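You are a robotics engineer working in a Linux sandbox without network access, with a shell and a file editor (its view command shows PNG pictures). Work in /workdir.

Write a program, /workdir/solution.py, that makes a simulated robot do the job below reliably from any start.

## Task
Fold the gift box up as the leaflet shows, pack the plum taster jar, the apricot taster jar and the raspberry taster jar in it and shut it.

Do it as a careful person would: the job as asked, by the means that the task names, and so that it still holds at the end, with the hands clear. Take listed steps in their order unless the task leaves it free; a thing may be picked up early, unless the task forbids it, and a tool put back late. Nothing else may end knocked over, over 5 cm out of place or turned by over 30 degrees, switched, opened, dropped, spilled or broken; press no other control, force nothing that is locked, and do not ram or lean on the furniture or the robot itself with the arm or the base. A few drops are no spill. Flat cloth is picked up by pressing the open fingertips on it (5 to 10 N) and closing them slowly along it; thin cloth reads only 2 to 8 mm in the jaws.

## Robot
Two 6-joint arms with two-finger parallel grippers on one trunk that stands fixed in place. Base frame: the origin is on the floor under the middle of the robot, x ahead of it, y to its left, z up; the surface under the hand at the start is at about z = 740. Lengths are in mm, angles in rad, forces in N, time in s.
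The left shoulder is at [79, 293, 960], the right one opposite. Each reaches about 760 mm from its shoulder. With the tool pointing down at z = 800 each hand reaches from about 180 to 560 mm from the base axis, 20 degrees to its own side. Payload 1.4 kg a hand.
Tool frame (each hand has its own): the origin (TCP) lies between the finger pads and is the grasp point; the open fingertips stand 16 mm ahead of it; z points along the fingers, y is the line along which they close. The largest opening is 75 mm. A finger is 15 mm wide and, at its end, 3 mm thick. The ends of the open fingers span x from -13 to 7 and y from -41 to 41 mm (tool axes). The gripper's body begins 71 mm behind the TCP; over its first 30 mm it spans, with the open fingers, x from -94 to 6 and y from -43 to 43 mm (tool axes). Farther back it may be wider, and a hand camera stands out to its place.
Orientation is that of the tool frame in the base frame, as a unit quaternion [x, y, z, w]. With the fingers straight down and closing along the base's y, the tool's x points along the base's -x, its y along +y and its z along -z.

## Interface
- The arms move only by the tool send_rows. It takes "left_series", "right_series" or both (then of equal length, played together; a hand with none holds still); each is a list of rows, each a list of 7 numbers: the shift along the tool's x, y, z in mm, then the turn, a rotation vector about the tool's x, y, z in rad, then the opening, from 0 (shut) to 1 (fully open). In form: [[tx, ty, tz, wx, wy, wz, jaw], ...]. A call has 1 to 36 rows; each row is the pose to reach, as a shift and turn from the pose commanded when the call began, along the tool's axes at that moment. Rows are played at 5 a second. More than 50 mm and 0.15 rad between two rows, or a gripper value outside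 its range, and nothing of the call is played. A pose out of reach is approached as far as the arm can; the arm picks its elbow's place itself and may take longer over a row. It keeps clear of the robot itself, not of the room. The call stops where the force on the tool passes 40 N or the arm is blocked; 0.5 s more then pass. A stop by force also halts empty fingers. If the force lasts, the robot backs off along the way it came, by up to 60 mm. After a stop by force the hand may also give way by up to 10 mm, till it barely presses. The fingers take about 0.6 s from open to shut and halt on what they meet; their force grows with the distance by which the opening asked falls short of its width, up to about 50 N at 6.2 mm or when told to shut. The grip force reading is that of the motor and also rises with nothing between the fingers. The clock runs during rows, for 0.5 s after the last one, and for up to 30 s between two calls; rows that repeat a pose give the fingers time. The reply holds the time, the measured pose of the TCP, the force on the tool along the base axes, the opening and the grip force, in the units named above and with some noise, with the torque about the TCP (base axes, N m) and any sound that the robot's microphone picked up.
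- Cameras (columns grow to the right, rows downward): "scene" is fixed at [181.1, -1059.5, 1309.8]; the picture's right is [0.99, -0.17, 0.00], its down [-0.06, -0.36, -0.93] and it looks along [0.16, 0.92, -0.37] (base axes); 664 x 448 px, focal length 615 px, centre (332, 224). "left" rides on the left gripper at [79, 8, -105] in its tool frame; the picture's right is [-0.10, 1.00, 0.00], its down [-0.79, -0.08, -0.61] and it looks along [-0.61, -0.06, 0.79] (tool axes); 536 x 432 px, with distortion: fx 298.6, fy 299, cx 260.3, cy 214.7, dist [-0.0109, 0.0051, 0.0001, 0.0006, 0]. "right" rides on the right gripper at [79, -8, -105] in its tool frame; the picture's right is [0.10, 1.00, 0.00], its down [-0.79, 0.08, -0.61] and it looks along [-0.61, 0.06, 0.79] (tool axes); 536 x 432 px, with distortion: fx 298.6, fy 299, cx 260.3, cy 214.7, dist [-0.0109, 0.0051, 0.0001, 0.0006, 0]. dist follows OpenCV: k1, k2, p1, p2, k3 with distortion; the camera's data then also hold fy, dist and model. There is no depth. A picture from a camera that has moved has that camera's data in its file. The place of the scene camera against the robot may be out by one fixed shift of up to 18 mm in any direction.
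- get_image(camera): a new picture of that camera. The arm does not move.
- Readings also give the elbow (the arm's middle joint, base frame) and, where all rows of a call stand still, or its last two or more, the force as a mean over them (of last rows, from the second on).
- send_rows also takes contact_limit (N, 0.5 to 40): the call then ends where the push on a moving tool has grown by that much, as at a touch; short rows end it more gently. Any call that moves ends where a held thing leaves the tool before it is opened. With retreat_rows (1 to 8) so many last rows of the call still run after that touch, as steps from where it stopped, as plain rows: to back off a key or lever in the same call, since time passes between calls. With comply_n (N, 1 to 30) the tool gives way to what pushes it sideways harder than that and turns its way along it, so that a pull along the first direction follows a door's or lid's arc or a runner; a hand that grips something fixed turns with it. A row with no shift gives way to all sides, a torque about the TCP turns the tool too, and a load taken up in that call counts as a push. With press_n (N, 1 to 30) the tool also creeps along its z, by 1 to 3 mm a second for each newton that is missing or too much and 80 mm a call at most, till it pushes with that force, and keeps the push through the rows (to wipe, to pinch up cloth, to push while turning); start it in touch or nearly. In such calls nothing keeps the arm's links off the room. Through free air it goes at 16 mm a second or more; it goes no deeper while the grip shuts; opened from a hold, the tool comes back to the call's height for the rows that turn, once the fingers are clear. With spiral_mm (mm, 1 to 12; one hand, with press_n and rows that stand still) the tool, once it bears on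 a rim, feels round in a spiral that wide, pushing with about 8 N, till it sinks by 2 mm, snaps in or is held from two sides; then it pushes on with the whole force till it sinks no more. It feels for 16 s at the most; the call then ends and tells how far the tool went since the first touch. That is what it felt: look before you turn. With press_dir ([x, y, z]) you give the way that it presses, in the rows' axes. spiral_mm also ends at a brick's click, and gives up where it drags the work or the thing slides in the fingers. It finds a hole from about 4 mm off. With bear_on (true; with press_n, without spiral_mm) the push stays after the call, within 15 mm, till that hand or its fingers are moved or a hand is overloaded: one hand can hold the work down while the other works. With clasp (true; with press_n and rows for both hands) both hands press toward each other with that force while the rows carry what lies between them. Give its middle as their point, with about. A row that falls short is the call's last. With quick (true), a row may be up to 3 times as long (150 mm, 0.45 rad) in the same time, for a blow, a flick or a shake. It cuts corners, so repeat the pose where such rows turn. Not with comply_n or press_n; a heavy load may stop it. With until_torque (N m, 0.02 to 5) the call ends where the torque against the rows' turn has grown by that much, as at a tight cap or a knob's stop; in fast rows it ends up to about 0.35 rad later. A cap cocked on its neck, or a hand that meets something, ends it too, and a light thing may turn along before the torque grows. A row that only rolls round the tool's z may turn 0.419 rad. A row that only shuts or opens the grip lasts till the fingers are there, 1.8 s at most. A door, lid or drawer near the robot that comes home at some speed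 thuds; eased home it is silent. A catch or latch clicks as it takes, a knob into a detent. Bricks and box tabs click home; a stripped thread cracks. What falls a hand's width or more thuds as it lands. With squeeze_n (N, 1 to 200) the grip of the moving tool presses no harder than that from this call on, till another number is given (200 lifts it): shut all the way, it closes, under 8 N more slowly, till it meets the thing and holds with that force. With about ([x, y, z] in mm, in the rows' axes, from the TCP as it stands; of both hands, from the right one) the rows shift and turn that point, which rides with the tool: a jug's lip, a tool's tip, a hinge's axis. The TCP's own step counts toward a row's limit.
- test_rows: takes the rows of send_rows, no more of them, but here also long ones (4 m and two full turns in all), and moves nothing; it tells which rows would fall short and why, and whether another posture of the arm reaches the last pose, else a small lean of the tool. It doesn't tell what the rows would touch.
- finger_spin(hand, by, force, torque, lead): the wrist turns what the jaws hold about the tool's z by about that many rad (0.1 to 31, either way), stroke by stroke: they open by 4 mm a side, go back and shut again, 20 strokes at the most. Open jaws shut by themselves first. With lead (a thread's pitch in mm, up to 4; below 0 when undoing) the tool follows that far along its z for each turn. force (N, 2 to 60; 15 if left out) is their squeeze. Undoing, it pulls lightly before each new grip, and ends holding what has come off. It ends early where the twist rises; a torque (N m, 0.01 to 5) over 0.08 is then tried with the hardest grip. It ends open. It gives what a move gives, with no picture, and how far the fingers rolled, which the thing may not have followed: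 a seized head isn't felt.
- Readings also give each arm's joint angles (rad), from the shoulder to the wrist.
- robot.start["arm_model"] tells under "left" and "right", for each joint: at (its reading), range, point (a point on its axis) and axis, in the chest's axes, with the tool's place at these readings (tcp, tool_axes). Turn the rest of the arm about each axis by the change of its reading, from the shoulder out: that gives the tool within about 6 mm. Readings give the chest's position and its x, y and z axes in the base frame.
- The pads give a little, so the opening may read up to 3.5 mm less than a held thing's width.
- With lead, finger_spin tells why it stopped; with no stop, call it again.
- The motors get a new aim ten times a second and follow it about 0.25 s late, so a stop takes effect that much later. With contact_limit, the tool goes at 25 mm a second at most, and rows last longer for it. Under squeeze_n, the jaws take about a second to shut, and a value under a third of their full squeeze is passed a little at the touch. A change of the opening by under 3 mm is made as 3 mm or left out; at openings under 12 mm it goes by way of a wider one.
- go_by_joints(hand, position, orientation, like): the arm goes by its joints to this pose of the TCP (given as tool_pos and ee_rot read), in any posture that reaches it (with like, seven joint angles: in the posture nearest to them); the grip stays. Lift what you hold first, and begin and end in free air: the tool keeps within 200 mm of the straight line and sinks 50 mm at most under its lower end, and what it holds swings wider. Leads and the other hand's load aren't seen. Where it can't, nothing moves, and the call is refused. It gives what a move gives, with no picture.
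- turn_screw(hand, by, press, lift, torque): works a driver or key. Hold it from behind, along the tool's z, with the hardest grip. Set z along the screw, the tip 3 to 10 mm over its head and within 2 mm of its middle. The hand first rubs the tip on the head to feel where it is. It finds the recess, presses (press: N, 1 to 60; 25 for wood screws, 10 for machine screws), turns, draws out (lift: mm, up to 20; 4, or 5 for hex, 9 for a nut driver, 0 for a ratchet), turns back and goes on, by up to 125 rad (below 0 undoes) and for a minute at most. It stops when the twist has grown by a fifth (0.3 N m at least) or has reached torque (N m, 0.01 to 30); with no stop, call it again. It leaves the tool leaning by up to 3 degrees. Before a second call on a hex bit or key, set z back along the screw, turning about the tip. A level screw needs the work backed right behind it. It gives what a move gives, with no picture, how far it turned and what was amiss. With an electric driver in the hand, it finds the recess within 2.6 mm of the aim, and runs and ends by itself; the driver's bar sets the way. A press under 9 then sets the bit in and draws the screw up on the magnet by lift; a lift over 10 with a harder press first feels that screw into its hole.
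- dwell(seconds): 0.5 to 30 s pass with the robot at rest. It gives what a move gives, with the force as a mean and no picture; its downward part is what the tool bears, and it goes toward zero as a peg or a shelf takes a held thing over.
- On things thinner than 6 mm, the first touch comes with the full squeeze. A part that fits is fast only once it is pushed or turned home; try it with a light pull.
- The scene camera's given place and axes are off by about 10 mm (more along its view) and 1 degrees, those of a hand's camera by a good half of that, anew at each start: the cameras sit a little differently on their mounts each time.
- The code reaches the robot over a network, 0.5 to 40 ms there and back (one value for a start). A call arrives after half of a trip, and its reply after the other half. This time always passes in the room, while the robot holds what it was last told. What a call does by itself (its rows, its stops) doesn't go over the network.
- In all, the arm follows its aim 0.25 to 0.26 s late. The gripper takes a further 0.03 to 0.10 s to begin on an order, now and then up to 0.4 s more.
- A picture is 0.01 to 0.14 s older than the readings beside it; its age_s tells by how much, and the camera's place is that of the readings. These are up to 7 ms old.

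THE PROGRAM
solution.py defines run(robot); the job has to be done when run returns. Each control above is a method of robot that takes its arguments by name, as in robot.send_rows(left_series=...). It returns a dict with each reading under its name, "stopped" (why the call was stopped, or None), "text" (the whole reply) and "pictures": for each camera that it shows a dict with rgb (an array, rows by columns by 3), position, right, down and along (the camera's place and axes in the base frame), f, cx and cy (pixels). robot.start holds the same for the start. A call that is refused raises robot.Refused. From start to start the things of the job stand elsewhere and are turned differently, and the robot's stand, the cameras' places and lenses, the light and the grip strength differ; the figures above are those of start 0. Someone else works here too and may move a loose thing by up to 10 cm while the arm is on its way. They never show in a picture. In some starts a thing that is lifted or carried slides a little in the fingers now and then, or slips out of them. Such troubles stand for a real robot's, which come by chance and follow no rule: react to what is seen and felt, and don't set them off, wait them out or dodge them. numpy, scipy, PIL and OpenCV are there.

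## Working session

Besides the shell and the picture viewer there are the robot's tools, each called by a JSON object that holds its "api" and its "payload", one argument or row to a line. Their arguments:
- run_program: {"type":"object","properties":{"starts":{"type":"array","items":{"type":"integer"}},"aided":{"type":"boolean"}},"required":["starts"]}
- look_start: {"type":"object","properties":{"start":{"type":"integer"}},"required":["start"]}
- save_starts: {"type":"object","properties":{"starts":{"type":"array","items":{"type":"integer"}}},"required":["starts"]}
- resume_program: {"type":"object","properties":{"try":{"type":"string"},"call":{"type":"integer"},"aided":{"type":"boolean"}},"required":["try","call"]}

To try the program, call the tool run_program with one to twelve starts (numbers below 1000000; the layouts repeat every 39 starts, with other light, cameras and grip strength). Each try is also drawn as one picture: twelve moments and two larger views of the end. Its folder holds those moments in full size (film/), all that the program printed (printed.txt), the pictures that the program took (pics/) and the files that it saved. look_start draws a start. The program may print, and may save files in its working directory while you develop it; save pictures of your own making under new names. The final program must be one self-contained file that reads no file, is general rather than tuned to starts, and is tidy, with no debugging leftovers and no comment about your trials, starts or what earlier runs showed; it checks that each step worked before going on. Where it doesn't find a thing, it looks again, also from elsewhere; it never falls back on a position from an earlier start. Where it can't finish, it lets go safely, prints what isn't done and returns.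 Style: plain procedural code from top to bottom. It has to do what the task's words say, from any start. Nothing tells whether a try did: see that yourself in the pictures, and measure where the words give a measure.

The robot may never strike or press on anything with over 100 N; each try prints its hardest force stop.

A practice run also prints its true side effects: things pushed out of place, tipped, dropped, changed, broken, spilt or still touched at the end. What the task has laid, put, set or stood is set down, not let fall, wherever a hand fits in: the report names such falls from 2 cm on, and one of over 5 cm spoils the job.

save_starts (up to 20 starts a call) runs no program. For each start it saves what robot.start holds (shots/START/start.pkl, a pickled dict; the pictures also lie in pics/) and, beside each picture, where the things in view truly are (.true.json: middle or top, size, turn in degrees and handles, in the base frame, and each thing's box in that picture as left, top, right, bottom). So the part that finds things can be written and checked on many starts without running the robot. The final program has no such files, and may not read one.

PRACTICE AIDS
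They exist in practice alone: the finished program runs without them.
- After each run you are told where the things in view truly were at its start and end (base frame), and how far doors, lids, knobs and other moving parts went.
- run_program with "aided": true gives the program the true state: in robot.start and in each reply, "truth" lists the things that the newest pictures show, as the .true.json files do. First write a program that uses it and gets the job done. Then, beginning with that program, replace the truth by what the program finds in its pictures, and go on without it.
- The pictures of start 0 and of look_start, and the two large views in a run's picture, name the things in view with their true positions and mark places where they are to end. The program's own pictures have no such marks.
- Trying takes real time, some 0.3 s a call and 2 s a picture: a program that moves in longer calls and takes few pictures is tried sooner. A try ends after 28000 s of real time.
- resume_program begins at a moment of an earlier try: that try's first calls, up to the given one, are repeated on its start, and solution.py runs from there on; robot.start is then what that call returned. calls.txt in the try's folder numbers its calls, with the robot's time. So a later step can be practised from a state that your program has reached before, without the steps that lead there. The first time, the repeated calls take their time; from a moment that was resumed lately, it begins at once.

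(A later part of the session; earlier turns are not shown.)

{"api": "run_program", "payload": {
  "starts": [41,54,55,57,59,60,62,63,65,66,67,69],
  "aided": true
}}

```text
start 41: the program ran to its end; ended at 880 s after 425 calls; force stops 0; side effects: none; picture: runs/089_start41/film.png
truly, at the start (base frame, mm): gift box middle [417.0, -24.0, 741.0], turned -61.0 degrees; plum taster jar middle [490.0, 249.0, 758.0], turned -83.0 degrees; gift box inside top [420.0, -22.0, 743.0], turned -61.0 degrees; apricot taster jar middle [570.0, 197.0, 758.0], turned -153.0 degrees; raspberry taster jar middle [475.0, -300.0, 758.0], turned -170.0 degrees; gift box front wall middle [346.0, -64.0, 741.0], turned to 0.0 degrees (shut 90.0, open 0.0); gift box right front ear middle [405.0, -167.0, 741.0], turned to -0.0 degrees (shut 90.0, open 0.0); gift box right outer wall middle [479.0, -134.0, 741.0], turned to -0.0 degrees (shut 90.0, open 0.0); gift box left front ear middle [289.0, 39.0, 741.0], turned to -0.0 degrees (shut 90.0, open 0.0); gift box right wall top middle [494.0, -161.0, 741.0], turned to 0.0 degrees (shut 90.0, open 0.0); gift box right inner wall middle [509.0, -187.0, 741.0], turned to 0.0 degrees (shut 90.0, open 0.0); gift box left outer wall middle [355.0, 85.0, 741.0], turned to -0.0 degrees (shut 90.0, open 0.0); gift box back wall middle [488.0, 16.0, 741.0], turned to -0.0 degrees (shut 90.0, open 0.0); gift box right back ear middle [545.0, -88.0, 741.0], turned to 0.0 degrees (shut 90.0, open 0.0); gift box left wall top middle [340.0, 112.0, 741.0], turned to 0.0 degrees (shut 90.0, open 0.0); gift box left inner wall middle [325.0, 139.0, 741.0], turned to 0.0 degrees (shut 90.0, open 0.0)
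truly, at the end (base frame, mm): gift box right wall top middle [408.0, -111.0, 796.0], turned to 94.0 degrees (shut 90.0, open 0.0); gift box right outer wall middle [408.0, -114.0, 769.0], turned to 89.5 degrees (shut 90.0, open 0.0); gift box right inner wall middle [408.0, -107.0, 769.0], turned to 85.2 degrees (shut 90.0, open 0.0); gift box right lid wing middle [408.0, -102.0, 774.0], turned to 89.8 degrees (shut 90.0, open 0.0); gift box left wall top middle [409.0, 80.0, 796.0], turned to 93.5 degrees (shut 90.0, open 0.0); gift box left outer wall middle [409.0, 83.0, 769.0], turned to 89.5 degrees (shut 90.0, open 0.0); gift box left inner wall middle [409.0, 76.0, 769.0], turned to 85.8 degrees (shut 90.0, open 0.0); gift box left lid wing middle [409.0, 72.0, 774.0], turned to 90.0 degrees (shut 90.0, open 0.0); gift box front wall middle [354.0, -15.0, 769.0], turned to 89.1 degrees (shut 90.0, open 0.0); gift box tuck flap middle [357.0, -15.0, 768.0], turned to 88.4 degrees (shut 90.0, open 0.0); gift box lid middle [409.0, -15.0, 794.0], turned to 91.2 degrees (shut 90.0, open 0.0); gift box back wall middle [462.0, -16.0, 769.0], turned to 91.4 degrees (shut 90.0, open 0.0)
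truly, parts that move: gift box front wall turns from 90 (shut) to 0 (open) degrees: 0 at the start, 0 to 150.3 on the way, 89.1 at the end; gift box right front ear turns from 90 (shut) to 0 (open) degrees: -0 at the start, -32.4 to 171.5 on the way, 89.4 at the end; gift box right outer wall turns from 90 (shut) to 0 (open) degrees: -0 at the start, -0.1 to 90.8 on the way, 89.5 at the end; gift box left front ear turns from 90 (shut) to 0 (open) degrees: -0 at the start, -32.4 to 170.5 on the way, 89.5 at the end; gift box right wall top turns from 90 (shut) to 0 (open) degrees: 0 at the start, 0 to 95 on the way, 94 at the end; gift box right inner wall turns from 90 (shut) to 0 (open) degrees: 0 at the start, -0.1 to 111.8 on the way, 85.2 at the end; gift box left outer wall turns from 90 (shut) to 0 (open) degrees: -0 at the start, -0.2 to 90.4 on the way, 89.5 at the end; gift box back wall turns from 90 (shut) to 0 (open) degrees: -0 at the start, -0.2 to 149.6 on the way, 91.4 at the end

start 54: the program ran to its end; ended at 907 s after 446 calls; force stops 1, the hardest at 40 N; side effects: none; picture: runs/089_start54/film.png
truly, at the start (base frame, mm): gift box middle [335.0, -58.0, 741.0], turned -102.0 degrees; plum taster jar middle [459.0, 230.0, 758.0], turned 95.0 degrees; gift box inside top [338.0, -59.0, 743.0], turned -102.0 degrees; apricot taster jar middle [273.0, 214.0, 758.0], turned 108.0 degrees; raspberry taster jar middle [384.0, -344.0, 758.0], turned -129.0 degrees; gift box right outer wall middle [308.0, -181.0, 741.0], turned to -0.0 degrees (shut 90.0, open 0.0); gift box right wall top middle [301.0, -212.0, 741.0], turned to 0.0 degrees (shut 90.0, open 0.0); gift box right front ear middle [231.0, -157.0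, 741.0], turned to -0.0 degrees (shut 90.0, open 0.0); gift box right back ear middle [388.0, -191.0, 741.0], turned to 0.0 degrees (shut 90.0, open 0.0); gift box front wall middle [255.0, -41.0, 741.0], turned to 0.0 degrees (shut 90.0, open 0.0); gift box left inner wall middle [374.0, 125.0, 741.0], turned to 0.0 degrees (shut 90.0, open 0.0); gift box left front ear middle [281.0, 75.0, 741.0], turned to -0.0 degrees (shut 90.0, open 0.0); gift box right inner wall middle [295.0, -241.0, 741.0], turned to 0.0 degrees (shut 90.0, open 0.0); gift box left wall top middle [368.0, 95.0, 741.0], turned to 0.0 degrees (shut 90.0, open 0.0); gift box back wall middle [414.0, -75.0, 741.0], turned to -0.0 degrees (shut 90.0, open 0.0); gift box left outer wall middle [361.0, 65.0, 741.0], turned to -0.0 degrees (shut 90.0, open 0.0)
truly, at the end (base frame, mm): gift box right wall top middle [437.0, -114.0, 796.0], turned to 93.0 degrees (shut 90.0, open 0.0); gift box right outer wall middle [437.0, -117.0, 769.0], turned to 89.5 degrees (shut 90.0, open 0.0); gift box right inner wall middle [437.0, -110.0, 769.0], turned to 86.2 degrees (shut 90.0, open 0.0); gift box right lid wing middle [437.0, -105.0, 774.0], turned to 89.9 degrees (shut 90.0, open 0.0); gift box left wall top middle [427.0, 77.0, 796.0], turned to 93.4 degrees (shut 90.0, open 0.0); gift box left outer wall middle [427.0, 80.0, 769.0], turned to 89.5 degrees (shut 90.0, open 0.0); gift box left inner wall middle [427.0, 73.0, 769.0], turned to 85.8 degrees (shut 90.0, open 0.0); gift box left lid wing middle [428.0, 68.0, 774.0], turned to 90.0 degrees (shut 90.0, open 0.0); gift box front wall middle [377.0, -21.0, 769.0], turned to 89.1 degrees (shut 90.0, open 0.0); gift box tuck flap middle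 [380.0, -21.0, 768.0], turned to 88.4 degrees (shut 90.0, open 0.0); gift box lid middle [432.0, -18.0, 794.0], turned to 91.2 degrees (shut 90.0, open 0.0); gift box back wall middle [485.0, -16.0, 769.0], turned to 91.4 degrees (shut 90.0, open 0.0)
truly, parts that move: gift box right outer wall turns from 90 (shut) to 0 (open) degrees: -0 at the start, -0.1 to 90.9 on the way, 89.5 at the end; gift box right wall top turns from 90 (shut) to 0 (open) degrees: 0 at the start, -0.3 to 95 on the way, 93 at the end; gift box right front ear turns from 90 (shut) to 0 (open) degrees: -0 at the start, -37.4 to 171.7 on the way, 89.5 at the end; gift box right back ear turns from 90 (shut) to 0 (open) degrees: 0 at the start, -27.1 to 164.5 on the way, 89.5 at the end; gift box front wall turns from 90 (shut) to 0 (open) degrees: 0 at the start, 0 to 151.6 on the way, 89.1 at the end; gift box left inner wall turns from 90 (shut) to 0 (open) degrees: 0 at the start, -0.1 to 104.8 on the way, 85.8 at the end; gift box left front ear turns from 90 (shut) to 0 (open) degrees: -0 at the start, -37.4 to 171.1 on the way, 89.5 at the end; gift box right inner wall turns from 90 (shut) to 0 (open) degrees: 0 at the start, 0 to 111.5 on the way, 86.2 at the end

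start 55: the program ran to its end; ended at 924 s after 450 calls; force stops 0; side effects: none; picture: runs/089_start55/film.png
truly, at the start (base frame, mm): gift box middle [371.0, 77.0, 741.0], turned -63.0 degrees; plum taster jar middle [261.0, 333.0, 758.0], turned 16.0 degrees; gift box inside top [374.0, 78.0, 743.0], turned -63.0 degrees; apricot taster jar middle [544.0, 278.0, 758.0], turned -3.0 degrees; raspberry taster jar middle [526.0, -225.0, 758.0], turned 69.0 degrees; gift box right front ear middle [352.0, -65.0, 741.0], turned to -0.0 degrees (shut 90.0, open 0.0); gift box front wall middle [298.0, 40.0, 741.0], turned to 0.0 degrees (shut 90.0, open 0.0); gift box left wall top middle [301.0, 217.0, 741.0], turned to 0.0 degrees (shut 90.0, open 0.0); gift box left outer wall middle [314.0, 189.0, 741.0], turned to -0.0 degrees (shut 90.0, open 0.0); gift box left inner wall middle [287.0, 244.0, 741.0], turned to 0.0 degrees (shut 90.0, open 0.0); gift box left back ear middle [389.0, 219.0, 741.0], turned to 0.0 degrees (shut 90.0, open 0.0); gift box right outer wall middle [427.0, -36.0, 741.0], turned to -0.0 degrees (shut 90.0, open 0.0); gift box left front ear middle [246.0, 147.0, 741.0], turned to -0.0 degrees (shut 90.0, open 0.0); gift box right wall top middle [441.0, -64.0, 741.0], turned to 0.0 degrees (shut 90.0, open 0.0); gift box left lid wing middle [468.0, 245.0, 741.0], turned to 0.0 degrees (shut 90.0, open 0.0); gift box right inner wall middle [455.0, -91.0, 741.0], turned to 0.0 degrees (shut 90.0, open 0.0)
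truly, at the end (base frame, mm): gift box right wall top middle [403.0, -107.0, 796.0], turned to 93.7 degrees (shut 90.0, open 0.0); gift box right outer wall middle [403.0, -111.0, 769.0], turned to 89.5 degrees (shut 90.0, open 0.0); gift box right inner wall middle [403.0, -104.0, 769.0], turned to 85.6 degrees (shut 90.0, open 0.0); gift box right lid wing middle [403.0, -99.0, 774.0], turned to 89.8 degrees (shut 90.0, open 0.0); gift box left wall top middle [410.0, 83.0, 796.0], turned to 93.5 degrees (shut 90.0, open 0.0); gift box left outer wall middle [411.0, 86.0, 769.0], turned to 89.5 degrees (shut 90.0, open 0.0); gift box left inner wall middle [410.0, 79.0, 769.0], turned to 85.7 degrees (shut 90.0, open 0.0); gift box left lid wing middle [410.0, 75.0, 774.0], turned to 89.7 degrees (shut 90.0, open 0.0); gift box front wall middle [352.0, -10.0, 769.0], turned to 89.1 degrees (shut 90.0, open 0.0); gift box tuck flap middle [355.0, -10.0, 768.0], turned to 88.4 degrees (shut 90.0, open 0.0); gift box lid middle [407.0, -12.0, 794.0], turned to 91.2 degrees (shut 90.0, open 0.0); gift box back wall middle [460.0, -14.0, 769.0], turned to 91.4 degrees (shut 90.0, open 0.0)
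truly, parts that move: gift box right front ear turns from 90 (shut) to 0 (open) degrees: -0 at the start, -68.7 to 170.9 on the way, 89.5 at the end; gift box front wall turns from 90 (shut) to 0 (open) degrees: 0 at the start, 0 to 160.6 on the way, 89.1 at the end; gift box left wall top turns from 90 (shut) to 0 (open) degrees: 0 at the start, 0 to 98.3 on the way, 93.5 at the end; gift box left outer wall turns from 90 (shut) to 0 (open) degrees: -0 at the start, -0.2 to 90.1 on the way, 89.5 at the end; gift box left inner wall turns from 90 (shut) to 0 (open) degrees: 0 at the start, -0.3 to 108.4 on the way, 85.7 at the end; gift box left back ear turns from 90 (shut) to 0 (open) degrees: 0 at the start, -25.2 to 162.5 on the way, 89.5 at the end; gift box right outer wall turns from 90 (shut) to 0 (open) degrees: -0 at the start, -0.1 to 90.9 on the way, 89.5 at the end; gift box left front ear turns from 90 (shut) to 0 (open) degrees: -0 at the start, -68.7 to 167.3 on the way, 89.5 at the end

start 57: the program ran to its end; ended at 821 s after 393 calls; force stops 0; side effects: none; picture: runs/089_start57/film.png
truly, at the start (base frame, mm): gift box middle [456.0, -60.0, 741.0], turned -25.0 degrees; plum taster jar middle [458.0, 190.0, 758.0], turned 94.0 degrees; gift box inside top [457.0, -57.0, 743.0], turned -25.0 degrees; apricot taster jar middle [532.0, 312.0, 758.0], turned 81.0 degrees; raspberry taster jar middle [411.0, -425.0, 758.0], turned 176.0 degrees; gift box left front ear middle [314.0, -82.0, 741.0], turned to -0.0 degrees (shut 90.0, open 0.0); gift box front wall middle [421.0, -134.0, 741.0], turned to 0.0 degrees (shut 90.0, open 0.0); gift box left outer wall middle [342.0, -6.0, 741.0], turned to -0.0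 degrees (shut 90.0, open 0.0); gift box left wall top middle [314.0, 7.0, 741.0], turned to -0.0 degrees (shut 90.0, open 0.0); gift box left inner wall middle [286.0, 20.0, 741.0], turned to -0.0 degrees (shut 90.0, open 0.0); gift box left back ear middle [383.0, 63.0, 741.0], turned to 0.0 degrees (shut 90.0, open 0.0); gift box right front ear middle [528.0, -183.0, 741.0], turned to -0.0 degrees (shut 90.0, open 0.0); gift box back wall middle [491.0, 14.0, 741.0], turned to -0.0 degrees (shut 90.0, open 0.0); gift box right outer wall middle [569.0, -114.0, 741.0], turned to -0.0 degrees (shut 90.0, open 0.0); gift box right wall top middle [597.0, -127.0, 741.0], turned to 0.0 degrees (shut 90.0, open 0.0); gift box left lid wing middle [428.0, 132.0, 741.0], turned to 0.0 degrees (shut 90.0, open 0.0)
truly, at the end (base frame, mm): gift box right wall top middle [435.0, -108.0, 796.0], turned to 94.3 degrees (shut 90.0, open 0.0); gift box left wall top middle [428.0, 82.0, 796.0], turned to 94.3 degrees (shut 90.0, open 0.0); gift box right outer wall middle [435.0, -111.0, 769.0], turned to 89.5 degrees (shut 90.0, open 0.0); gift box right inner wall middle [435.0, -104.0, 769.0], turned to 85.0 degrees (shut 90.0, open 0.0); gift box right lid wing middle [435.0, -100.0, 774.0], turned to 89.8 degrees (shut 90.0, open 0.0); gift box left outer wall middle [428.0, 86.0, 769.0], turned to 89.5 degrees (shut 90.0, open 0.0); gift box left lid wing middle [428.0, 74.0, 774.0], turned to 90.0 degrees (shut 90.0, open 0.0); gift box front wall middle [377.0, -15.0, 769.0], turned to 89.1 degrees (shut 90.0, open 0.0); gift box tuck flap middle [380.0, -15.0, 768.0], turned to 88.4 degrees (shut 90.0, open 0.0); gift box lid middle [432.0, -13.0, 794.0], turned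 to 91.2 degrees (shut 90.0, open 0.0); gift box back wall middle [485.0, -11.0, 769.0], turned to 91.3 degrees (shut 90.0, open 0.0)
truly, parts that move: gift box left front ear turns from 90 (shut) to 0 (open) degrees: -0 at the start, -36.9 to 170.2 on the way, 89.5 at the end; gift box front wall turns from 90 (shut) to 0 (open) degrees: 0 at the start, 0 to 151.5 on the way, 89.1 at the end; gift box left outer wall turns from 90 (shut) to 0 (open) degrees: -0 at the start, -0.2 to 90.4 on the way, 89.5 at the end; gift box left wall top turns from 90 (shut) to 0 (open) degrees: -0 at the start, -0 to 99.1 on the way, 94.3 at the end; gift box left inner wall turns from 90 (shut) to 0 (open) degrees: -0 at the start, -0 to 106.8 on the way, 84.9 at the end; gift box left back ear turns from 90 (shut) to 0 (open) degrees: 0 at the start, -27.7 to 163.7 on the way, 89.5 at the end; gift box right front ear turns from 90 (shut) to 0 (open) degrees: -0 at the start, -36.9 to 169.4 on the way, 89.5 at the end; gift box back wall turns from 90 (shut) to 0 (open) degrees: -0 at the start, -0.1 to 149.2 on the way, 91.3 at the end

start 59: the program ran to its end; ended at 844 s after 406 calls; force stops 0; side effects: none; picture: runs/089_start59/film.png
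truly, at the start (base frame, mm): gift box middle [502.0, -102.0, 742.0], turned 105.0 degrees; plum taster jar middle [320.0, 6.0, 758.0], turned 160.0 degrees; gift box inside top [498.0, -103.0, 743.0], turned 105.0 degrees; apricot taster jar middle [312.0, 215.0, 758.0], turned -13.0 degrees; raspberry taster jar middle [486.0, -422.0, 758.0], turned -144.0 degrees; gift box left lid wing middle [373.0, -248.0, 742.0], turned to 0.0 degrees (shut 90.0, open 0.0); gift box right lid wing middle [317.0, -41.0, 742.0], turned to -0.0 degrees (shut 90.0, open 0.0); gift box tuck flap middle [272.0, -164.0, 742.0], turned to 0.0 degrees (shut 90.0, open 0.0); gift box right back ear middle [393.0, -9.0, 742.0], turned to -0.0 degrees (shut 90.0, open 0.0); gift box lid middle [346.0, -144.0, 742.0], turned to -0.0 degrees (shut 90.0, open 0.0); gift box left back ear middle [456.0, -237.0, 742.0], turned to 0.0 degrees (shut 90.0, open 0.0); gift box right inner wall middle [453.0, 79.0, 742.0], turned to 0.0 degrees (shut 90.0, open 0.0); gift box right wall top middle [461.0, 49.0, 742.0], turned to -0.0 degrees (shut 90.0, open 0.0); gift box back wall middle [423.0, -123.0, 742.0], turned to 0.0 degrees (shut 90.0, open 0.0); gift box right outer wall middle [469.0, 20.0, 742.0], turned to -0.0 degrees (shut 90.0, open 0.0); gift box left outer wall middle [535.0, -224.0, 742.0], turned to -0.0 degrees (shut 90.0, open 0.0)
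truly, at the end (base frame, mm): gift box right wall top middle [413.0, -102.0, 796.0], turned to 93.3 degrees (shut 90.0, open 0.0); gift box right outer wall middle [413.0, -105.0, 769.0], turned to 89.5 degrees (shut 90.0, open 0.0); gift box left wall top middle [414.0, 88.0, 796.0], turned to 93.5 degrees (shut 90.0, open 0.0); gift box right inner wall middle [413.0, -98.0, 769.0], turned to 86.0 degrees (shut 90.0, open 0.0); gift box right lid wing middle [413.0, -94.0, 774.0], turned to 89.9 degrees (shut 90.0, open 0.0); gift box left outer wall middle [414.0, 92.0, 769.0], turned to 89.5 degrees (shut 90.0, open 0.0); gift box left lid wing middle [414.0, 80.0, 774.0], turned to 89.8 degrees (shut 90.0, open 0.0); gift box front wall middle [359.0, -6.0, 769.0], turned to 89.1 degrees (shut 90.0, open 0.0); gift box tuck flap middle [362.0, -6.0, 768.0], turned to 88.4 degrees (shut 90.0, open 0.0); gift box lid middle [414.0, -7.0, 794.0], turned to 91.2 degrees (shut 90.0, open 0.0); gift box back wall middle [467.0, -7.0, 769.0], turned to 91.3 degrees (shut 90.0, open 0.0)
truly, parts that move: gift box left lid wing turns from 90 (shut) to 0 (open) degrees: 0 at the start, 0 to 172 on the way, 89.8 at the end; gift box right lid wing turns from 90 (shut) to 0 (open) degrees: -0 at the start, -0.8 to 172 on the way, 89.9 at the end; gift box tuck flap turns from 90 (shut) to 0 (open) degrees: 0 at the start, -0.1 to 131 on the way, 88.4 at the end; gift box right back ear turns from 90 (shut) to 0 (open) degrees: -0 at the start, -29.7 to 163.9 on the way, 89.5 at the end; gift box lid turns from 90 (shut) to 0 (open) degrees: -0 at the start, -5.8 to 91.2 on the way, 91.2 at the end; gift box left back ear turns from 90 (shut) to 0 (open) degrees: 0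 at the start, -29.7 to 159.2 on the way, 89.5 at the end; gift box right inner wall turns from 90 (shut) to 0 (open) degrees: 0 at the start, -0.1 to 110.5 on the way, 86 at the end; gift box right wall top turns from 90 (shut) to 0 (open) degrees: -0 at the start, -0.1 to 96.2 on the way, 93.3 at the end

start 60: the program ran to its end; ended at 188 s after 177 calls; force stops 0; side effects: none; picture: runs/089_start60/film.png
truly, at the start (base frame, mm): gift box middle [384.0, -79.0, 741.0], turned -86.0 degrees; plum taster jar middle [507.0, 150.0, 758.0], turned 75.0 degrees; gift box inside top [388.0, -79.0, 743.0], turned -86.0 degrees; apricot taster jar middle [637.0, 168.0, 758.0], turned -22.0 degrees; raspberry taster jar middle [512.0, -241.0, 758.0], turned -83.0 degrees; gift box right front ear middle [311.0, -202.0, 741.0], turned to -0.0 degrees (shut 90.0, open 0.0); gift box right outer wall middle [392.0, -205.0, 741.0], turned to -0.0 degrees (shut 90.0, open 0.0); gift box right wall top middle [394.0, -236.0, 741.0], turned to 0.0 degrees (shut 90.0, open 0.0); gift box right inner wall middle [396.0, -266.0, 741.0], turned to 0.0 degrees (shut 90.0, open 0.0); gift box front wall middle [303.0, -84.0, 741.0], turned to 0.0 degrees (shut 90.0, open 0.0); gift box right back ear middle [471.0, -192.0, 741.0], turned to 0.0 degrees (shut 90.0, open 0.0); gift box back wall middle [466.0, -74.0, 741.0], turned to -0.0 degrees (shut 90.0, open 0.0); gift box right lid wing middle [553.0, -176.0, 741.0], turned to 0.0 degrees (shut 90.0, open 0.0); gift box left front ear middle [297.0, 34.0, 741.0], turned to -0.0 degrees (shut 90.0, open 0.0); gift box lid middle [545.0, -69.0, 741.0], turned to -0.0 degrees (shut 90.0, open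 0.0); gift box left outer wall middle [376.0, 47.0, 741.0], turned to -0.0 degrees (shut 90.0, open 0.0)
truly, at the end (base frame, mm): gift box middle [384.0, -79.0, 741.0], turned -86.0 degrees; plum taster jar middle [522.0, 431.0, 758.0], turned 107.0 degrees; gift box inside top [388.0, -79.0, 743.0], turned -86.0 degrees; apricot taster jar middle [637.0, 168.0, 758.0], turned -22.0 degrees; raspberry taster jar middle [515.0, -426.0, 758.0], turned -106.0 degrees; gift box right front ear middle [311.0, -202.0, 741.0], turned to -0.0 degrees (shut 90.0, open 0.0); gift box right inner wall middle [396.0, -266.0, 741.0], turned to 0.0 degrees (shut 90.0, open 0.0); gift box right wall top middle [394.0, -236.0, 741.0], turned to 0.0 degrees (shut 90.0, open 0.0); gift box right outer wall middle [392.0, -205.0, 741.0], turned to -0.0 degrees (shut 90.0, open 0.0); gift box left inner wall middle [373.0, 108.0, 741.0], turned to 0.0 degrees (shut 90.0, open 0.0); gift box right back ear middle [471.0, -192.0, 741.0], turned to 0.0 degrees (shut 90.0, open 0.0); gift box front wall middle [303.0, -84.0, 741.0], turned to 0.0 degrees (shut 90.0, open 0.0); gift box left wall top middle [374.0, 78.0, 741.0], turned to 0.0 degrees (shut 90.0, open 0.0); gift box left front ear middle [297.0, 34.0, 741.0], turned to -0.0 degrees (shut 90.0, open 0.0); gift box left outer wall middle [376.0, 47.0, 741.0], turned to -0.0 degrees (shut 90.0, open 0.0); gift box back wall middle [466.0, -74.0, 741.0], turned to -0.0 degrees (shut 90.0, open 0.0)
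truly, parts that move: gift box right front ear turns from 90 (shut) to 0 (open) degrees: -0 at the start, -0 to -0 on the way, -0 at the end; gift box right outer wall turns from 90 (shut) to 0 (open) degrees: -0 at the start, -0 to -0 on the way, -0 at the end; gift box right wall top turns from 90 (shut) to 0 (open) degrees: 0 at the start, 0 to 0 on the way, 0 at the end; gift box right inner wall turns from 90 (shut) to 0 (open) degrees: 0 at the start, 0 to 0 on the way, 0 at the end; gift box front wall turns from 90 (shut) to 0 (open) degrees: 0 at the start, 0 to 0 on the way, 0 at the end; gift box right back ear turns from 90 (shut) to 0 (open) degrees: 0 at the start, 0 to 0 on the way, 0 at the end; gift box back wall turns from 90 (shut) to 0 (open) degrees: -0 at the start, -0 to -0 on the way, -0 at the end; gift box right lid wing turns from 90 (shut) to 0 (open) degrees: 0 at the start, 0 to 0 on the way, 0 at the end

start 62: the program ran to its end; ended at 875 s after 420 calls; force stops 0; side effects: none; picture: runs/089_start62/film.png
truly, at the start (base frame, mm): gift box middle [467.0, 42.0, 741.0], turned -126.0 degrees; plum taster jar middle [623.0, 267.0, 758.0], turned -136.0 degrees; gift box inside top [470.0, 40.0, 743.0], turned -126.0 degrees; apricot taster jar middle [437.0, 317.0, 758.0], turned -11.0 degrees; raspberry taster jar middle [493.0, -247.0, 758.0], turned 93.0 degrees; gift box right inner wall middle [358.0, -110.0, 741.0], turned to 0.0 degrees (shut 90.0, open 0.0); gift box right wall top middle [376.0, -85.0, 741.0], turned to 0.0 degrees (shut 90.0, open 0.0); gift box right outer wall middle [394.0, -60.0, 741.0], turned to -0.0 degrees (shut 90.0, open 0.0); gift box right front ear middle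 [333.0, -7.0, 741.0], turned to -0.0 degrees (shut 90.0, open 0.0); gift box right back ear middle [463.0, -101.0, 741.0], turned to 0.0 degrees (shut 90.0, open 0.0); gift box front wall middle [401.0, 90.0, 741.0], turned to 0.0 degrees (shut 90.0, open 0.0); gift box right lid wing middle [536.0, -139.0, 741.0], turned to 0.0 degrees (shut 90.0, open 0.0); gift box back wall middle [533.0, -5.0, 741.0], turned to -0.0 degrees (shut 90.0, open 0.0); gift box left front ear middle [471.0, 185.0, 741.0], turned to -0.0 degrees (shut 90.0, open 0.0); gift box lid middle [598.0, -52.0, 741.0], turned to -0.0 degrees (shut 90.0, open 0.0); gift box left outer wall middle [541.0, 145.0, 741.0], turned to -0.0 degrees (shut 90.0, open 0.0)
truly, at the end (base frame, mm): gift box middle [416.0, -15.0, 741.0], turned -91.0 degrees; gift box right wall top middle [415.0, -111.0, 796.0], turned to 93.3 degrees (shut 90.0, open 0.0); gift box right outer wall middle [415.0, -114.0, 769.0], turned to 89.5 degrees (shut 90.0, open 0.0); gift box right inner wall middle [415.0, -107.0, 769.0], turned to 86.0 degrees (shut 90.0, open 0.0); gift box right lid wing middle [416.0, -102.0, 774.0], turned to 89.7 degrees (shut 90.0, open 0.0); gift box left wall top middle [417.0, 80.0, 796.0], turned to 93.6 degrees (shut 90.0, open 0.0); gift box left outer wall middle [417.0, 83.0, 769.0], turned to 89.5 degrees (shut 90.0, open 0.0); gift box left inner wall middle [417.0, 76.0, 769.0], turned to 85.7 degrees (shut 90.0, open 0.0); gift box left lid wing middle [418.0, 72.0, 774.0], turned to 89.9 degrees (shut 90.0, open 0.0); gift box front wall middle [362.0, -15.0, 769.0], turned to 89.1 degrees (shut 90.0, open 0.0); gift box tuck flap middle [365.0, -15.0, 768.0], turned to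 88.4 degrees (shut 90.0, open 0.0); gift box lid middle [417.0, -15.0, 794.0], turned to 91.2 degrees (shut 90.0, open 0.0); gift box back wall middle [470.0, -16.0, 769.0], turned to 91.3 degrees (shut 90.0, open 0.0)
truly, parts that move: gift box right inner wall turns from 90 (shut) to 0 (open) degrees: 0 at the start, -0.1 to 111 on the way, 86 at the end; gift box right wall top turns from 90 (shut) to 0 (open) degrees: 0 at the start, -0.1 to 95 on the way, 93.3 at the end; gift box right outer wall turns from 90 (shut) to 0 (open) degrees: -0 at the start, -0.3 to 90.7 on the way, 89.5 at the end; gift box right front ear turns from 90 (shut) to 0 (open) degrees: -0 at the start, -35.7 to 170.4 on the way, 89.5 at the end; gift box right back ear turns from 90 (shut) to 0 (open) degrees: 0 at the start, -27.9 to 164.4 on the way, 89.5 at the end; gift box front wall turns from 90 (shut) to 0 (open) degrees: 0 at the start, 0 to 151.1 on the way, 89.1 at the end; gift box right lid wing turns from 90 (shut) to 0 (open) degrees: 0 at the start, -1.4 to 171.9 on the way, 89.7 at the end; gift box back wall turns from 90 (shut) to 0 (open) degrees: -0 at the start, -0.1 to 149.5 on the way, 91.3 at the end

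start 63: the program ran to its end; ended at 817 s after 404 calls; force stops 0; side effects: none; picture: runs/089_start63/film.png
truly, at the start (base frame, mm): gift box middle [448.0, 78.0, 741.0], turned -129.0 degrees; plum taster jar middle [592.0, 339.0, 758.0], turned 90.0 degrees; gift box inside top [451.0, 75.0, 743.0], turned -129.0 degrees; apricot taster jar middle [401.0, 281.0, 758.0], turned 60.0 degrees; raspberry taster jar middle [365.0, -273.0, 758.0], turned 0.0 degrees; gift box front wall middle [384.0, 129.0, 741.0], turned to 0.0 degrees (shut 90.0, open 0.0); gift box left front ear middle [459.0, 220.0, 741.0], turned to -0.0 degrees (shut 90.0, open 0.0); gift box right inner wall middle [331.0, -68.0, 741.0], turned to 0.0 degrees (shut 90.0, open 0.0); gift box right wall top middle [350.0, -45.0, 741.0], turned to 0.0 degrees (shut 90.0, open 0.0); gift box right front ear middle [311.0, 35.0, 741.0], turned to -0.0 degrees (shut 90.0, open 0.0); gift box right outer wall middle [369.0, -21.0, 741.0], turned to -0.0 degrees (shut 90.0, open 0.0); gift box left outer wall middle [526.0, 176.0, 741.0], turned to -0.0 degrees (shut 90.0, open 0.0); gift box right back ear middle [436.0, -65.0, 741.0], turned to 0.0 degrees (shut 90.0, open 0.0); gift box left wall top middle [546.0, 200.0, 741.0], turned to 0.0 degrees (shut 90.0, open 0.0); gift box left inner wall middle [565.0, 224.0, 741.0], turned to 0.0 degrees (shut 90.0, open 0.0); gift box back wall middle [511.0, 27.0, 741.0], turned to -0.0 degrees (shut 90.0, open 0.0)
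truly, at the end (base frame, mm): gift box right wall top middle [420.0, -108.0, 796.0], turned to 94.1 degrees (shut 90.0, open 0.0); gift box right outer wall middle [420.0, -112.0, 769.0], turned to 89.5 degrees (shut 90.0, open 0.0); gift box right inner wall middle [420.0, -104.0, 769.0], turned to 85.2 degrees (shut 90.0, open 0.0); gift box right lid wing middle [421.0, -100.0, 774.0], turned to 89.6 degrees (shut 90.0, open 0.0); gift box left wall top middle [427.0, 82.0, 796.0], turned to 94.4 degrees (shut 90.0, open 0.0); gift box left outer wall middle [427.0, 85.0, 769.0], turned to 89.5 degrees (shut 90.0, open 0.0); gift box left inner wall middle [427.0, 78.0, 769.0], turned to 84.8 degrees (shut 90.0, open 0.0); gift box left lid wing middle [427.0, 74.0, 774.0], turned to 89.6 degrees (shut 90.0, open 0.0); gift box front wall middle [369.0, -11.0, 769.0], turned to 89.1 degrees (shut 90.0, open 0.0); gift box tuck flap middle [372.0, -11.0, 768.0], turned to 88.4 degrees (shut 90.0, open 0.0); gift box lid middle [424.0, -13.0, 794.0], turned to 91.2 degrees (shut 90.0, open 0.0); gift box back wall middle [477.0, -15.0, 769.0], turned to 91.4 degrees (shut 90.0, open 0.0)
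truly, parts that move: gift box front wall turns from 90 (shut) to 0 (open) degrees: 0 at the start, 0 to 151.8 on the way, 89.1 at the end; gift box left front ear turns from 90 (shut) to 0 (open) degrees: -0 at the start, -37.9 to 168.9 on the way, 89.5 at the end; gift box right inner wall turns from 90 (shut) to 0 (open) degrees: 0 at the start, 0 to 111.5 on the way, 85.2 at the end; gift box right wall top turns from 90 (shut) to 0 (open) degrees: 0 at the start, 0 to 95 on the way, 94.1 at the end; gift box right front ear turns from 90 (shut) to 0 (open) degrees: -0 at the start, -37.9 to 172 on the way, 89.5 at the end; gift box right outer wall turns from 90 (shut) to 0 (open) degrees: -0 at the start, -0.1 to 90.4 on the way, 89.5 at the end; gift box left outer wall turns from 90 (shut) to 0 (open) degrees: -0 at the start, -0.2 to 90.4 on the way, 89.5 at the end; gift box right back ear turns from 90 (shut) to 0 (open) degrees: 0 at the start, -26.1 to 163.6 on the way, 89.5 at the end

start 65: the program ran to its end; ended at 827 s after 401 calls; force stops 0; side effects: none; picture: runs/089_start65/film.png
truly, at the start (base frame, mm): gift box middle [473.0, -19.0, 741.0], turned 174.0 degrees; plum taster jar middle [540.0, 127.0, 758.0], turned -176.0 degrees; gift box inside top [473.0, -23.0, 743.0], turned 174.0 degrees; apricot taster jar middle [583.0, 247.0, 758.0], turned -22.0 degrees; raspberry taster jar middle [465.0, -379.0, 758.0], turned 32.0 degrees; gift box right lid wing middle [351.0, -170.0, 741.0], turned to 0.0 degrees (shut 90.0, open 0.0); gift box right back ear middle [347.0, -87.0, 741.0], turned to 0.0 degrees (shut 90.0, open 0.0); gift box lid middle [457.0, -180.0, 741.0], turned to -0.0 degrees (shut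 90.0, open 0.0); gift box tuck flap middle [450.0, -256.0, 741.0], turned to -0.0 degrees (shut 90.0, open 0.0); gift box back wall middle [465.0, -100.0, 741.0], turned to -0.0 degrees (shut 90.0, open 0.0); gift box right front ear middle [363.0, 72.0, 741.0], turned to -0.0 degrees (shut 90.0, open 0.0); gift box right outer wall middle [347.0, -7.0, 741.0], turned to -0.0 degrees (shut 90.0, open 0.0); gift box right wall top middle [317.0, -4.0, 741.0], turned to 0.0 degrees (shut 90.0, open 0.0); gift box right inner wall middle [287.0, -1.0, 741.0], turned to 0.0 degrees (shut 90.0, open 0.0); gift box left lid wing middle [564.0, -191.0, 741.0], turned to 0.0 degrees (shut 90.0, open 0.0); gift box front wall middle [481.0, 62.0, 741.0], turned to 0.0 degrees (shut 90.0, open 0.0)
truly, at the end (base frame, mm): gift box right wall top middle [415.0, -89.0, 796.0], turned to 93.4 degrees (shut 90.0, open 0.0); gift box left wall top middle [418.0, 101.0, 796.0], turned to 94.5 degrees (shut 90.0, open 0.0); gift box right outer wall middle [415.0, -92.0, 769.0], turned to 89.5 degrees (shut 90.0, open 0.0); gift box left outer wall middle [418.0, 105.0, 769.0], turned to 89.5 degrees (shut 90.0, open 0.0); gift box right inner wall middle [415.0, -85.0, 769.0], turned to 85.8 degrees (shut 90.0, open 0.0); gift box right lid wing middle [416.0, -81.0, 774.0], turned to 90.0 degrees (shut 90.0, open 0.0); gift box left lid wing middle [418.0, 93.0, 774.0], turned to 89.8 degrees (shut 90.0, open 0.0); gift box front wall middle [362.0, 7.0, 769.0], turned to 89.1 degrees (shut 90.0, open 0.0); gift box tuck flap middle [365.0, 7.0, 768.0], turned to 88.4 degrees (shut 90.0, open 0.0); gift box lid middle [417.0, 6.0, 794.0], turned to 91.2 degrees (shut 90.0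, open 0.0); gift box back wall middle [470.0, 6.0, 769.0], turned to 91.4 degrees (shut 90.0, open 0.0)
truly, parts that move: gift box right lid wing turns from 90 (shut) to 0 (open) degrees: 0 at the start, -4.3 to 172 on the way, 90 at the end; gift box right back ear turns from 90 (shut) to 0 (open) degrees: 0 at the start, -30.5 to 161 on the way, 89.5 at the end; gift box lid turns from 90 (shut) to 0 (open) degrees: -0 at the start, -5.5 to 91.2 on the way, 91.2 at the end; gift box tuck flap turns from 90 (shut) to 0 (open) degrees: -0 at the start, -0 to 131.9 on the way, 88.4 at the end; gift box back wall turns from 90 (shut) to 0 (open) degrees: -0 at the start, -0.1 to 150.3 on the way, 91.4 at the end; gift box right front ear turns from 90 (shut) to 0 (open) degrees: -0 at the start, -33.9 to 170.5 on the way, 89.4 at the end; gift box right outer wall turns from 90 (shut) to 0 (open) degrees: -0 at the start, -0.2 to 90.7 on the way, 89.5 at the end; gift box right wall top turns from 90 (shut) to 0 (open) degrees: 0 at the start, -0.1 to 95.8 on the way, 93.4 at the end

start 66: the program ran to its end; ended at 856 s after 416 calls; force stops 0; side effects: none; picture: runs/089_start66/film.png
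truly, at the start (base frame, mm): gift box middle [315.0, 80.0, 741.0], turned -85.0 degrees; plum taster jar middle [324.0, 496.0, 758.0], turned 167.0 degrees; gift box inside top [319.0, 81.0, 743.0], turned -85.0 degrees; apricot taster jar middle [528.0, 341.0, 758.0], turned 146.0 degrees; raspberry taster jar middle [429.0, -124.0, 758.0], turned 122.0 degrees; gift box right front ear middle [245.0, -44.0, 741.0], turned to -0.0 degrees (shut 90.0, open 0.0); gift box left inner wall middle [299.0, 267.0, 741.0], turned to 0.0 degrees (shut 90.0, open 0.0); gift box right outer wall middle [325.0, -45.0, 741.0], turned to -0.0 degrees (shut 90.0, open 0.0); gift box left wall top middle [302.0, 237.0, 741.0], turned to 0.0 degrees (shut 90.0, open 0.0); gift box right wall top middle [328.0, -76.0, 741.0], turned to 0.0 degrees (shut 90.0, open 0.0); gift box front wall middle [234.0, 74.0, 741.0], turned to 0.0 degrees (shut 90.0, open 0.0); gift box left outer wall middle [304.0, 206.0, 741.0], turned to -0.0 degrees (shut 90.0, open 0.0); gift box right inner wall middle [330.0, -106.0, 741.0], turned to 0.0 degrees (shut 90.0, open 0.0); gift box left front ear middle [225.0, 192.0, 741.0], turned to -0.0 degrees (shut 90.0, open 0.0); gift box right back ear middle [404.0, -31.0, 741.0], turned to 0.0 degrees (shut 90.0, open 0.0); gift box back wall middle [396.0, 87.0, 741.0], turned to -0.0 degrees (shut 90.0, open 0.0)
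truly, at the end (base frame, mm): gift box right wall top middle [428.0, -101.0, 796.0], turned to 93.8 degrees (shut 90.0, open 0.0); gift box left wall top middle [427.0, 89.0, 796.0], turned to 93.5 degrees (shut 90.0, open 0.0); gift box right outer wall middle [428.0, -104.0, 769.0], turned to 89.5 degrees (shut 90.0, open 0.0); gift box right inner wall middle [428.0, -97.0, 769.0], turned to 85.4 degrees (shut 90.0, open 0.0); gift box right lid wing middle [429.0, -93.0, 774.0], turned to 89.8 degrees (shut 90.0, open 0.0); gift box left outer wall middle [427.0, 93.0, 769.0], turned to 89.5 degrees (shut 90.0, open 0.0); gift box left lid wing middle [428.0, 81.0, 774.0], turned to 89.8 degrees (shut 90.0, open 0.0); gift box front wall middle [373.0, -6.0, 769.0], turned to 89.1 degrees (shut 90.0, open 0.0); gift box tuck flap middle [376.0, -6.0, 768.0], turned to 88.4 degrees (shut 90.0, open 0.0); gift box lid middle [428.0, -6.0, 794.0], turned to 91.2 degrees (shut 90.0, open 0.0); gift box back wall middle [481.0, -5.0, 769.0], turned to 91.4 degrees (shut 90.0, open 0.0)
truly, parts that move: gift box right front ear turns from 90 (shut) to 0 (open) degrees: -0 at the start, -42.4 to 169.9 on the way, 89.4 at the end; gift box left inner wall turns from 90 (shut) to 0 (open) degrees: 0 at the start, -0.2 to 108.8 on the way, 85.7 at the end; gift box right outer wall turns from 90 (shut) to 0 (open) degrees: -0 at the start, -0.1 to 90.6 on the way, 89.5 at the end; gift box left wall top turns from 90 (shut) to 0 (open) degrees: 0 at the start, 0 to 99 on the way, 93.5 at the end; gift box right wall top turns from 90 (shut) to 0 (open) degrees: 0 at the start, 0 to 94.9 on the way, 93.8 at the end; gift box front wall turns from 90 (shut) to 0 (open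) degrees: 0 at the start, 0 to 153 on the way, 89.1 at the end; gift box left outer wall turns from 90 (shut) to 0 (open) degrees: -0 at the start, -0.2 to 90.4 on the way, 89.5 at the end; gift box right inner wall turns from 90 (shut) to 0 (open) degrees: 0 at the start, 0 to 110.2 on the way, 85.4 at the end

start 67: the program ran to its end; ended at 894 s after 431 calls; force stops 1, the hardest at 40 N; side effects: none; picture: runs/089_start67/film.png
truly, at the start (base frame, mm): gift box middle [514.0, 71.0, 741.0], turned 91.0 degrees; plum taster jar middle [327.0, 460.0, 758.0], turned 166.0 degrees; gift box inside top [510.0, 70.0, 743.0], turned 91.0 degrees; apricot taster jar middle [355.0, 375.0, 758.0], turned 96.0 degrees; raspberry taster jar middle [458.0, -277.0, 758.0], turned 32.0 degrees; gift box left lid wing middle [354.0, -40.0, 741.0], turned to 0.0 degrees (shut 90.0, open 0.0); gift box tuck flap middle [276.0, 65.0, 741.0], turned to -0.0 degrees (shut 90.0, open 0.0); gift box lid middle [352.0, 67.0, 741.0], turned to -0.0 degrees (shut 90.0, open 0.0); gift box right lid wing middle [349.0, 174.0, 741.0], turned to 0.0 degrees (shut 90.0, open 0.0); gift box left back ear middle [436.0, -50.0, 741.0], turned to 0.0 degrees (shut 90.0, open 0.0); gift box right back ear middle [431.0, 187.0, 741.0], turned to 0.0 degrees (shut 90.0, open 0.0); gift box back wall middle [432.0, 69.0, 741.0], turned to -0.0 degrees (shut 90.0, open 0.0); gift box right inner wall middle [510.0, 258.0, 741.0], turned to 0.0 degrees (shut 90.0, open 0.0); gift box right wall top middle [510.0, 227.0, 741.0], turned to 0.0 degrees (shut 90.0, open 0.0); gift box right outer wall middle [511.0, 197.0, 741.0], turned to -0.0 degrees (shut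 90.0, open 0.0); gift box left outer wall middle [516.0, -55.0, 741.0], turned to -0.0 degrees (shut 90.0, open 0.0)
truly, at the end (base frame, mm): gift box left wall top middle [424.0, 90.0, 796.0], turned to 93.5 degrees (shut 90.0, open 0.0); gift box right wall top middle [434.0, -100.0, 796.0], turned to 93.3 degrees (shut 90.0, open 0.0); gift box left outer wall middle [424.0, 93.0, 769.0], turned to 89.5 degrees (shut 90.0, open 0.0); gift box right outer wall middle [434.0, -104.0, 769.0], turned to 89.5 degrees (shut 90.0, open 0.0); gift box right inner wall middle [434.0, -97.0, 769.0], turned to 86.0 degrees (shut 90.0, open 0.0); gift box left lid wing middle [425.0, 82.0, 774.0], turned to 89.9 degrees (shut 90.0, open 0.0); gift box right lid wing middle [434.0, -92.0, 774.0], turned to 90.0 degrees (shut 90.0, open 0.0); gift box front wall middle [375.0, -8.0, 769.0], turned to 89.1 degrees (shut 90.0, open 0.0); gift box tuck flap middle [378.0, -8.0, 768.0], turned to 88.3 degrees (shut 90.0, open 0.0); gift box lid middle [429.0, -5.0, 794.0], turned to 91.2 degrees (shut 90.0, open 0.0); gift box back wall middle [482.0, -2.0, 769.0], turned to 91.3 degrees (shut 90.0, open 0.0)
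truly, parts that move: gift box left lid wing turns from 90 (shut) to 0 (open) degrees: 0 at the start, 0 to 172 on the way, 89.9 at the end; gift box tuck flap turns from 90 (shut) to 0 (open) degrees: -0 at the start, -0 to 129.9 on the way, 88.3 at the end; gift box lid turns from 90 (shut) to 0 (open) degrees: -0 at the start, -5.6 to 91.2 on the way, 91.2 at the end; gift box right lid wing turns from 90 (shut) to 0 (open) degrees: 0 at the start, -5.9 to 171.9 on the way, 90 at the end; gift box left back ear turns from 90 (shut) to 0 (open) degrees: 0 at the start, -24.6 to 161.4 on the way, 89.5 at the end; gift box right back ear turns from 90 (shut) to 0 (open) degrees: 0 at the start, -24.6 to 166.5 on the way, 89.5 at the end; gift box back wall turns from 90 (shut) to 0 (open) degrees: -0 at the start, -0.1 to 148 on the way, 91.3 at the end; gift box right inner wall turns from 90 (shut) to 0 (open) degrees: 0 at the start, 0 to 110.4 on the way, 86 at the end

start 69: the program ran to its end; ended at 821 s after 401 calls; force stops 0; side effects: none; picture: runs/089_start69/film.png
truly, at the start (base frame, mm): gift box middle [419.0, -2.0, 741.0], turned -24.0 degrees; plum taster jar middle [354.0, 234.0, 758.0], turned -123.0 degrees; gift box inside top [421.0, 2.0, 743.0], turned -24.0 degrees; apricot taster jar middle [522.0, 267.0, 758.0], turned 30.0 degrees; raspberry taster jar middle [396.0, -315.0, 758.0], turned -154.0 degrees; gift box left lid wing middle [388.0, 190.0, 741.0], turned to 0.0 degrees (shut 90.0, open 0.0); gift box left back ear middle [344.0, 120.0, 741.0], turned to 0.0 degrees (shut 90.0, open 0.0); gift box front wall middle [386.0, -76.0, 741.0], turned to 0.0 degrees (shut 90.0, open 0.0); gift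 box left front ear middle [278.0, -27.0, 741.0], turned to -0.0 degrees (shut 90.0, open 0.0); gift box left outer wall middle [304.0, 49.0, 741.0], turned to -0.0 degrees (shut 90.0, open 0.0); gift box left wall top middle [276.0, 62.0, 741.0], turned to 0.0 degrees (shut 90.0, open 0.0); gift box left inner wall middle [249.0, 74.0, 741.0], turned to 0.0 degrees (shut 90.0, open 0.0); gift box lid middle [485.0, 145.0, 741.0], turned to -0.0 degrees (shut 90.0, open 0.0); gift box back wall middle [453.0, 72.0, 741.0], turned to -0.0 degrees (shut 90.0, open 0.0); gift box tuck flap middle [517.0, 215.0, 741.0], turned to -0.0 degrees (shut 90.0, open 0.0); gift box right front ear middle [495.0, -124.0, 741.0], turned to -0.0 degrees (shut 90.0, open 0.0)
truly, at the end (base frame, mm): gift box right wall top middle [414.0, -109.0, 796.0], turned to 93.3 degrees (shut 90.0, open 0.0); gift box right outer wall middle [414.0, -113.0, 769.0], turned to 89.5 degrees (shut 90.0, open 0.0); gift box right inner wall middle [414.0, -106.0, 769.0], turned to 85.9 degrees (shut 90.0, open 0.0); gift box right lid wing middle [414.0, -101.0, 774.0], turned to 90.1 degrees (shut 90.0, open 0.0); gift box left wall top middle [414.0, 81.0, 796.0], turned to 93.4 degrees (shut 90.0, open 0.0); gift box left outer wall middle [414.0, 84.0, 769.0], turned to 89.5 degrees (shut 90.0, open 0.0); gift box left inner wall middle [414.0, 77.0, 769.0], turned to 85.8 degrees (shut 90.0, open 0.0); gift box left lid wing middle [415.0, 73.0, 774.0], turned to 89.8 degrees (shut 90.0, open 0.0); gift box front wall middle [360.0, -14.0, 769.0], turned to 89.1 degrees (shut 90.0, open 0.0); gift box tuck flap middle [363.0, -14.0, 768.0], turned to 88.4 degrees (shut 90.0, open 0.0);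 gift box lid middle [414.0, -14.0, 794.0], turned to 91.2 degrees (shut 90.0, open 0.0); gift box back wall middle [467.0, -14.0, 769.0], turned to 91.3 degrees (shut 90.0, open 0.0)
truly, parts that move: gift box left lid wing turns from 90 (shut) to 0 (open) degrees: 0 at the start, 0 to 171.9 on the way, 89.8 at the end; gift box left back ear turns from 90 (shut) to 0 (open) degrees: 0 at the start, -31.5 to 160.2 on the way, 89.5 at the end; gift box front wall turns from 90 (shut) to 0 (open) degrees: 0 at the start, 0 to 151.5 on the way, 89.1 at the end; gift box left front ear turns from 90 (shut) to 0 (open) degrees: -0 at the start, -37.2 to 169.6 on the way, 89.5 at the end; gift box left outer wall turns from 90 (shut) to 0 (open) degrees: -0 at the start, -0.2 to 90.4 on the way, 89.5 at the end; gift box left wall top turns from 90 (shut) to 0 (open) degrees: 0 at the start, 0 to 99 on the way, 93.4 at the end; gift box left inner wall turns from 90 (shut) to 0 (open) degrees: 0 at the start, 0 to 109.9 on the way, 85.8 at the end; gift box lid turns from 90 (shut) to 0 (open) degrees: -0 at the start, -6 to 91.2 on the way, 91.2 at the end
```

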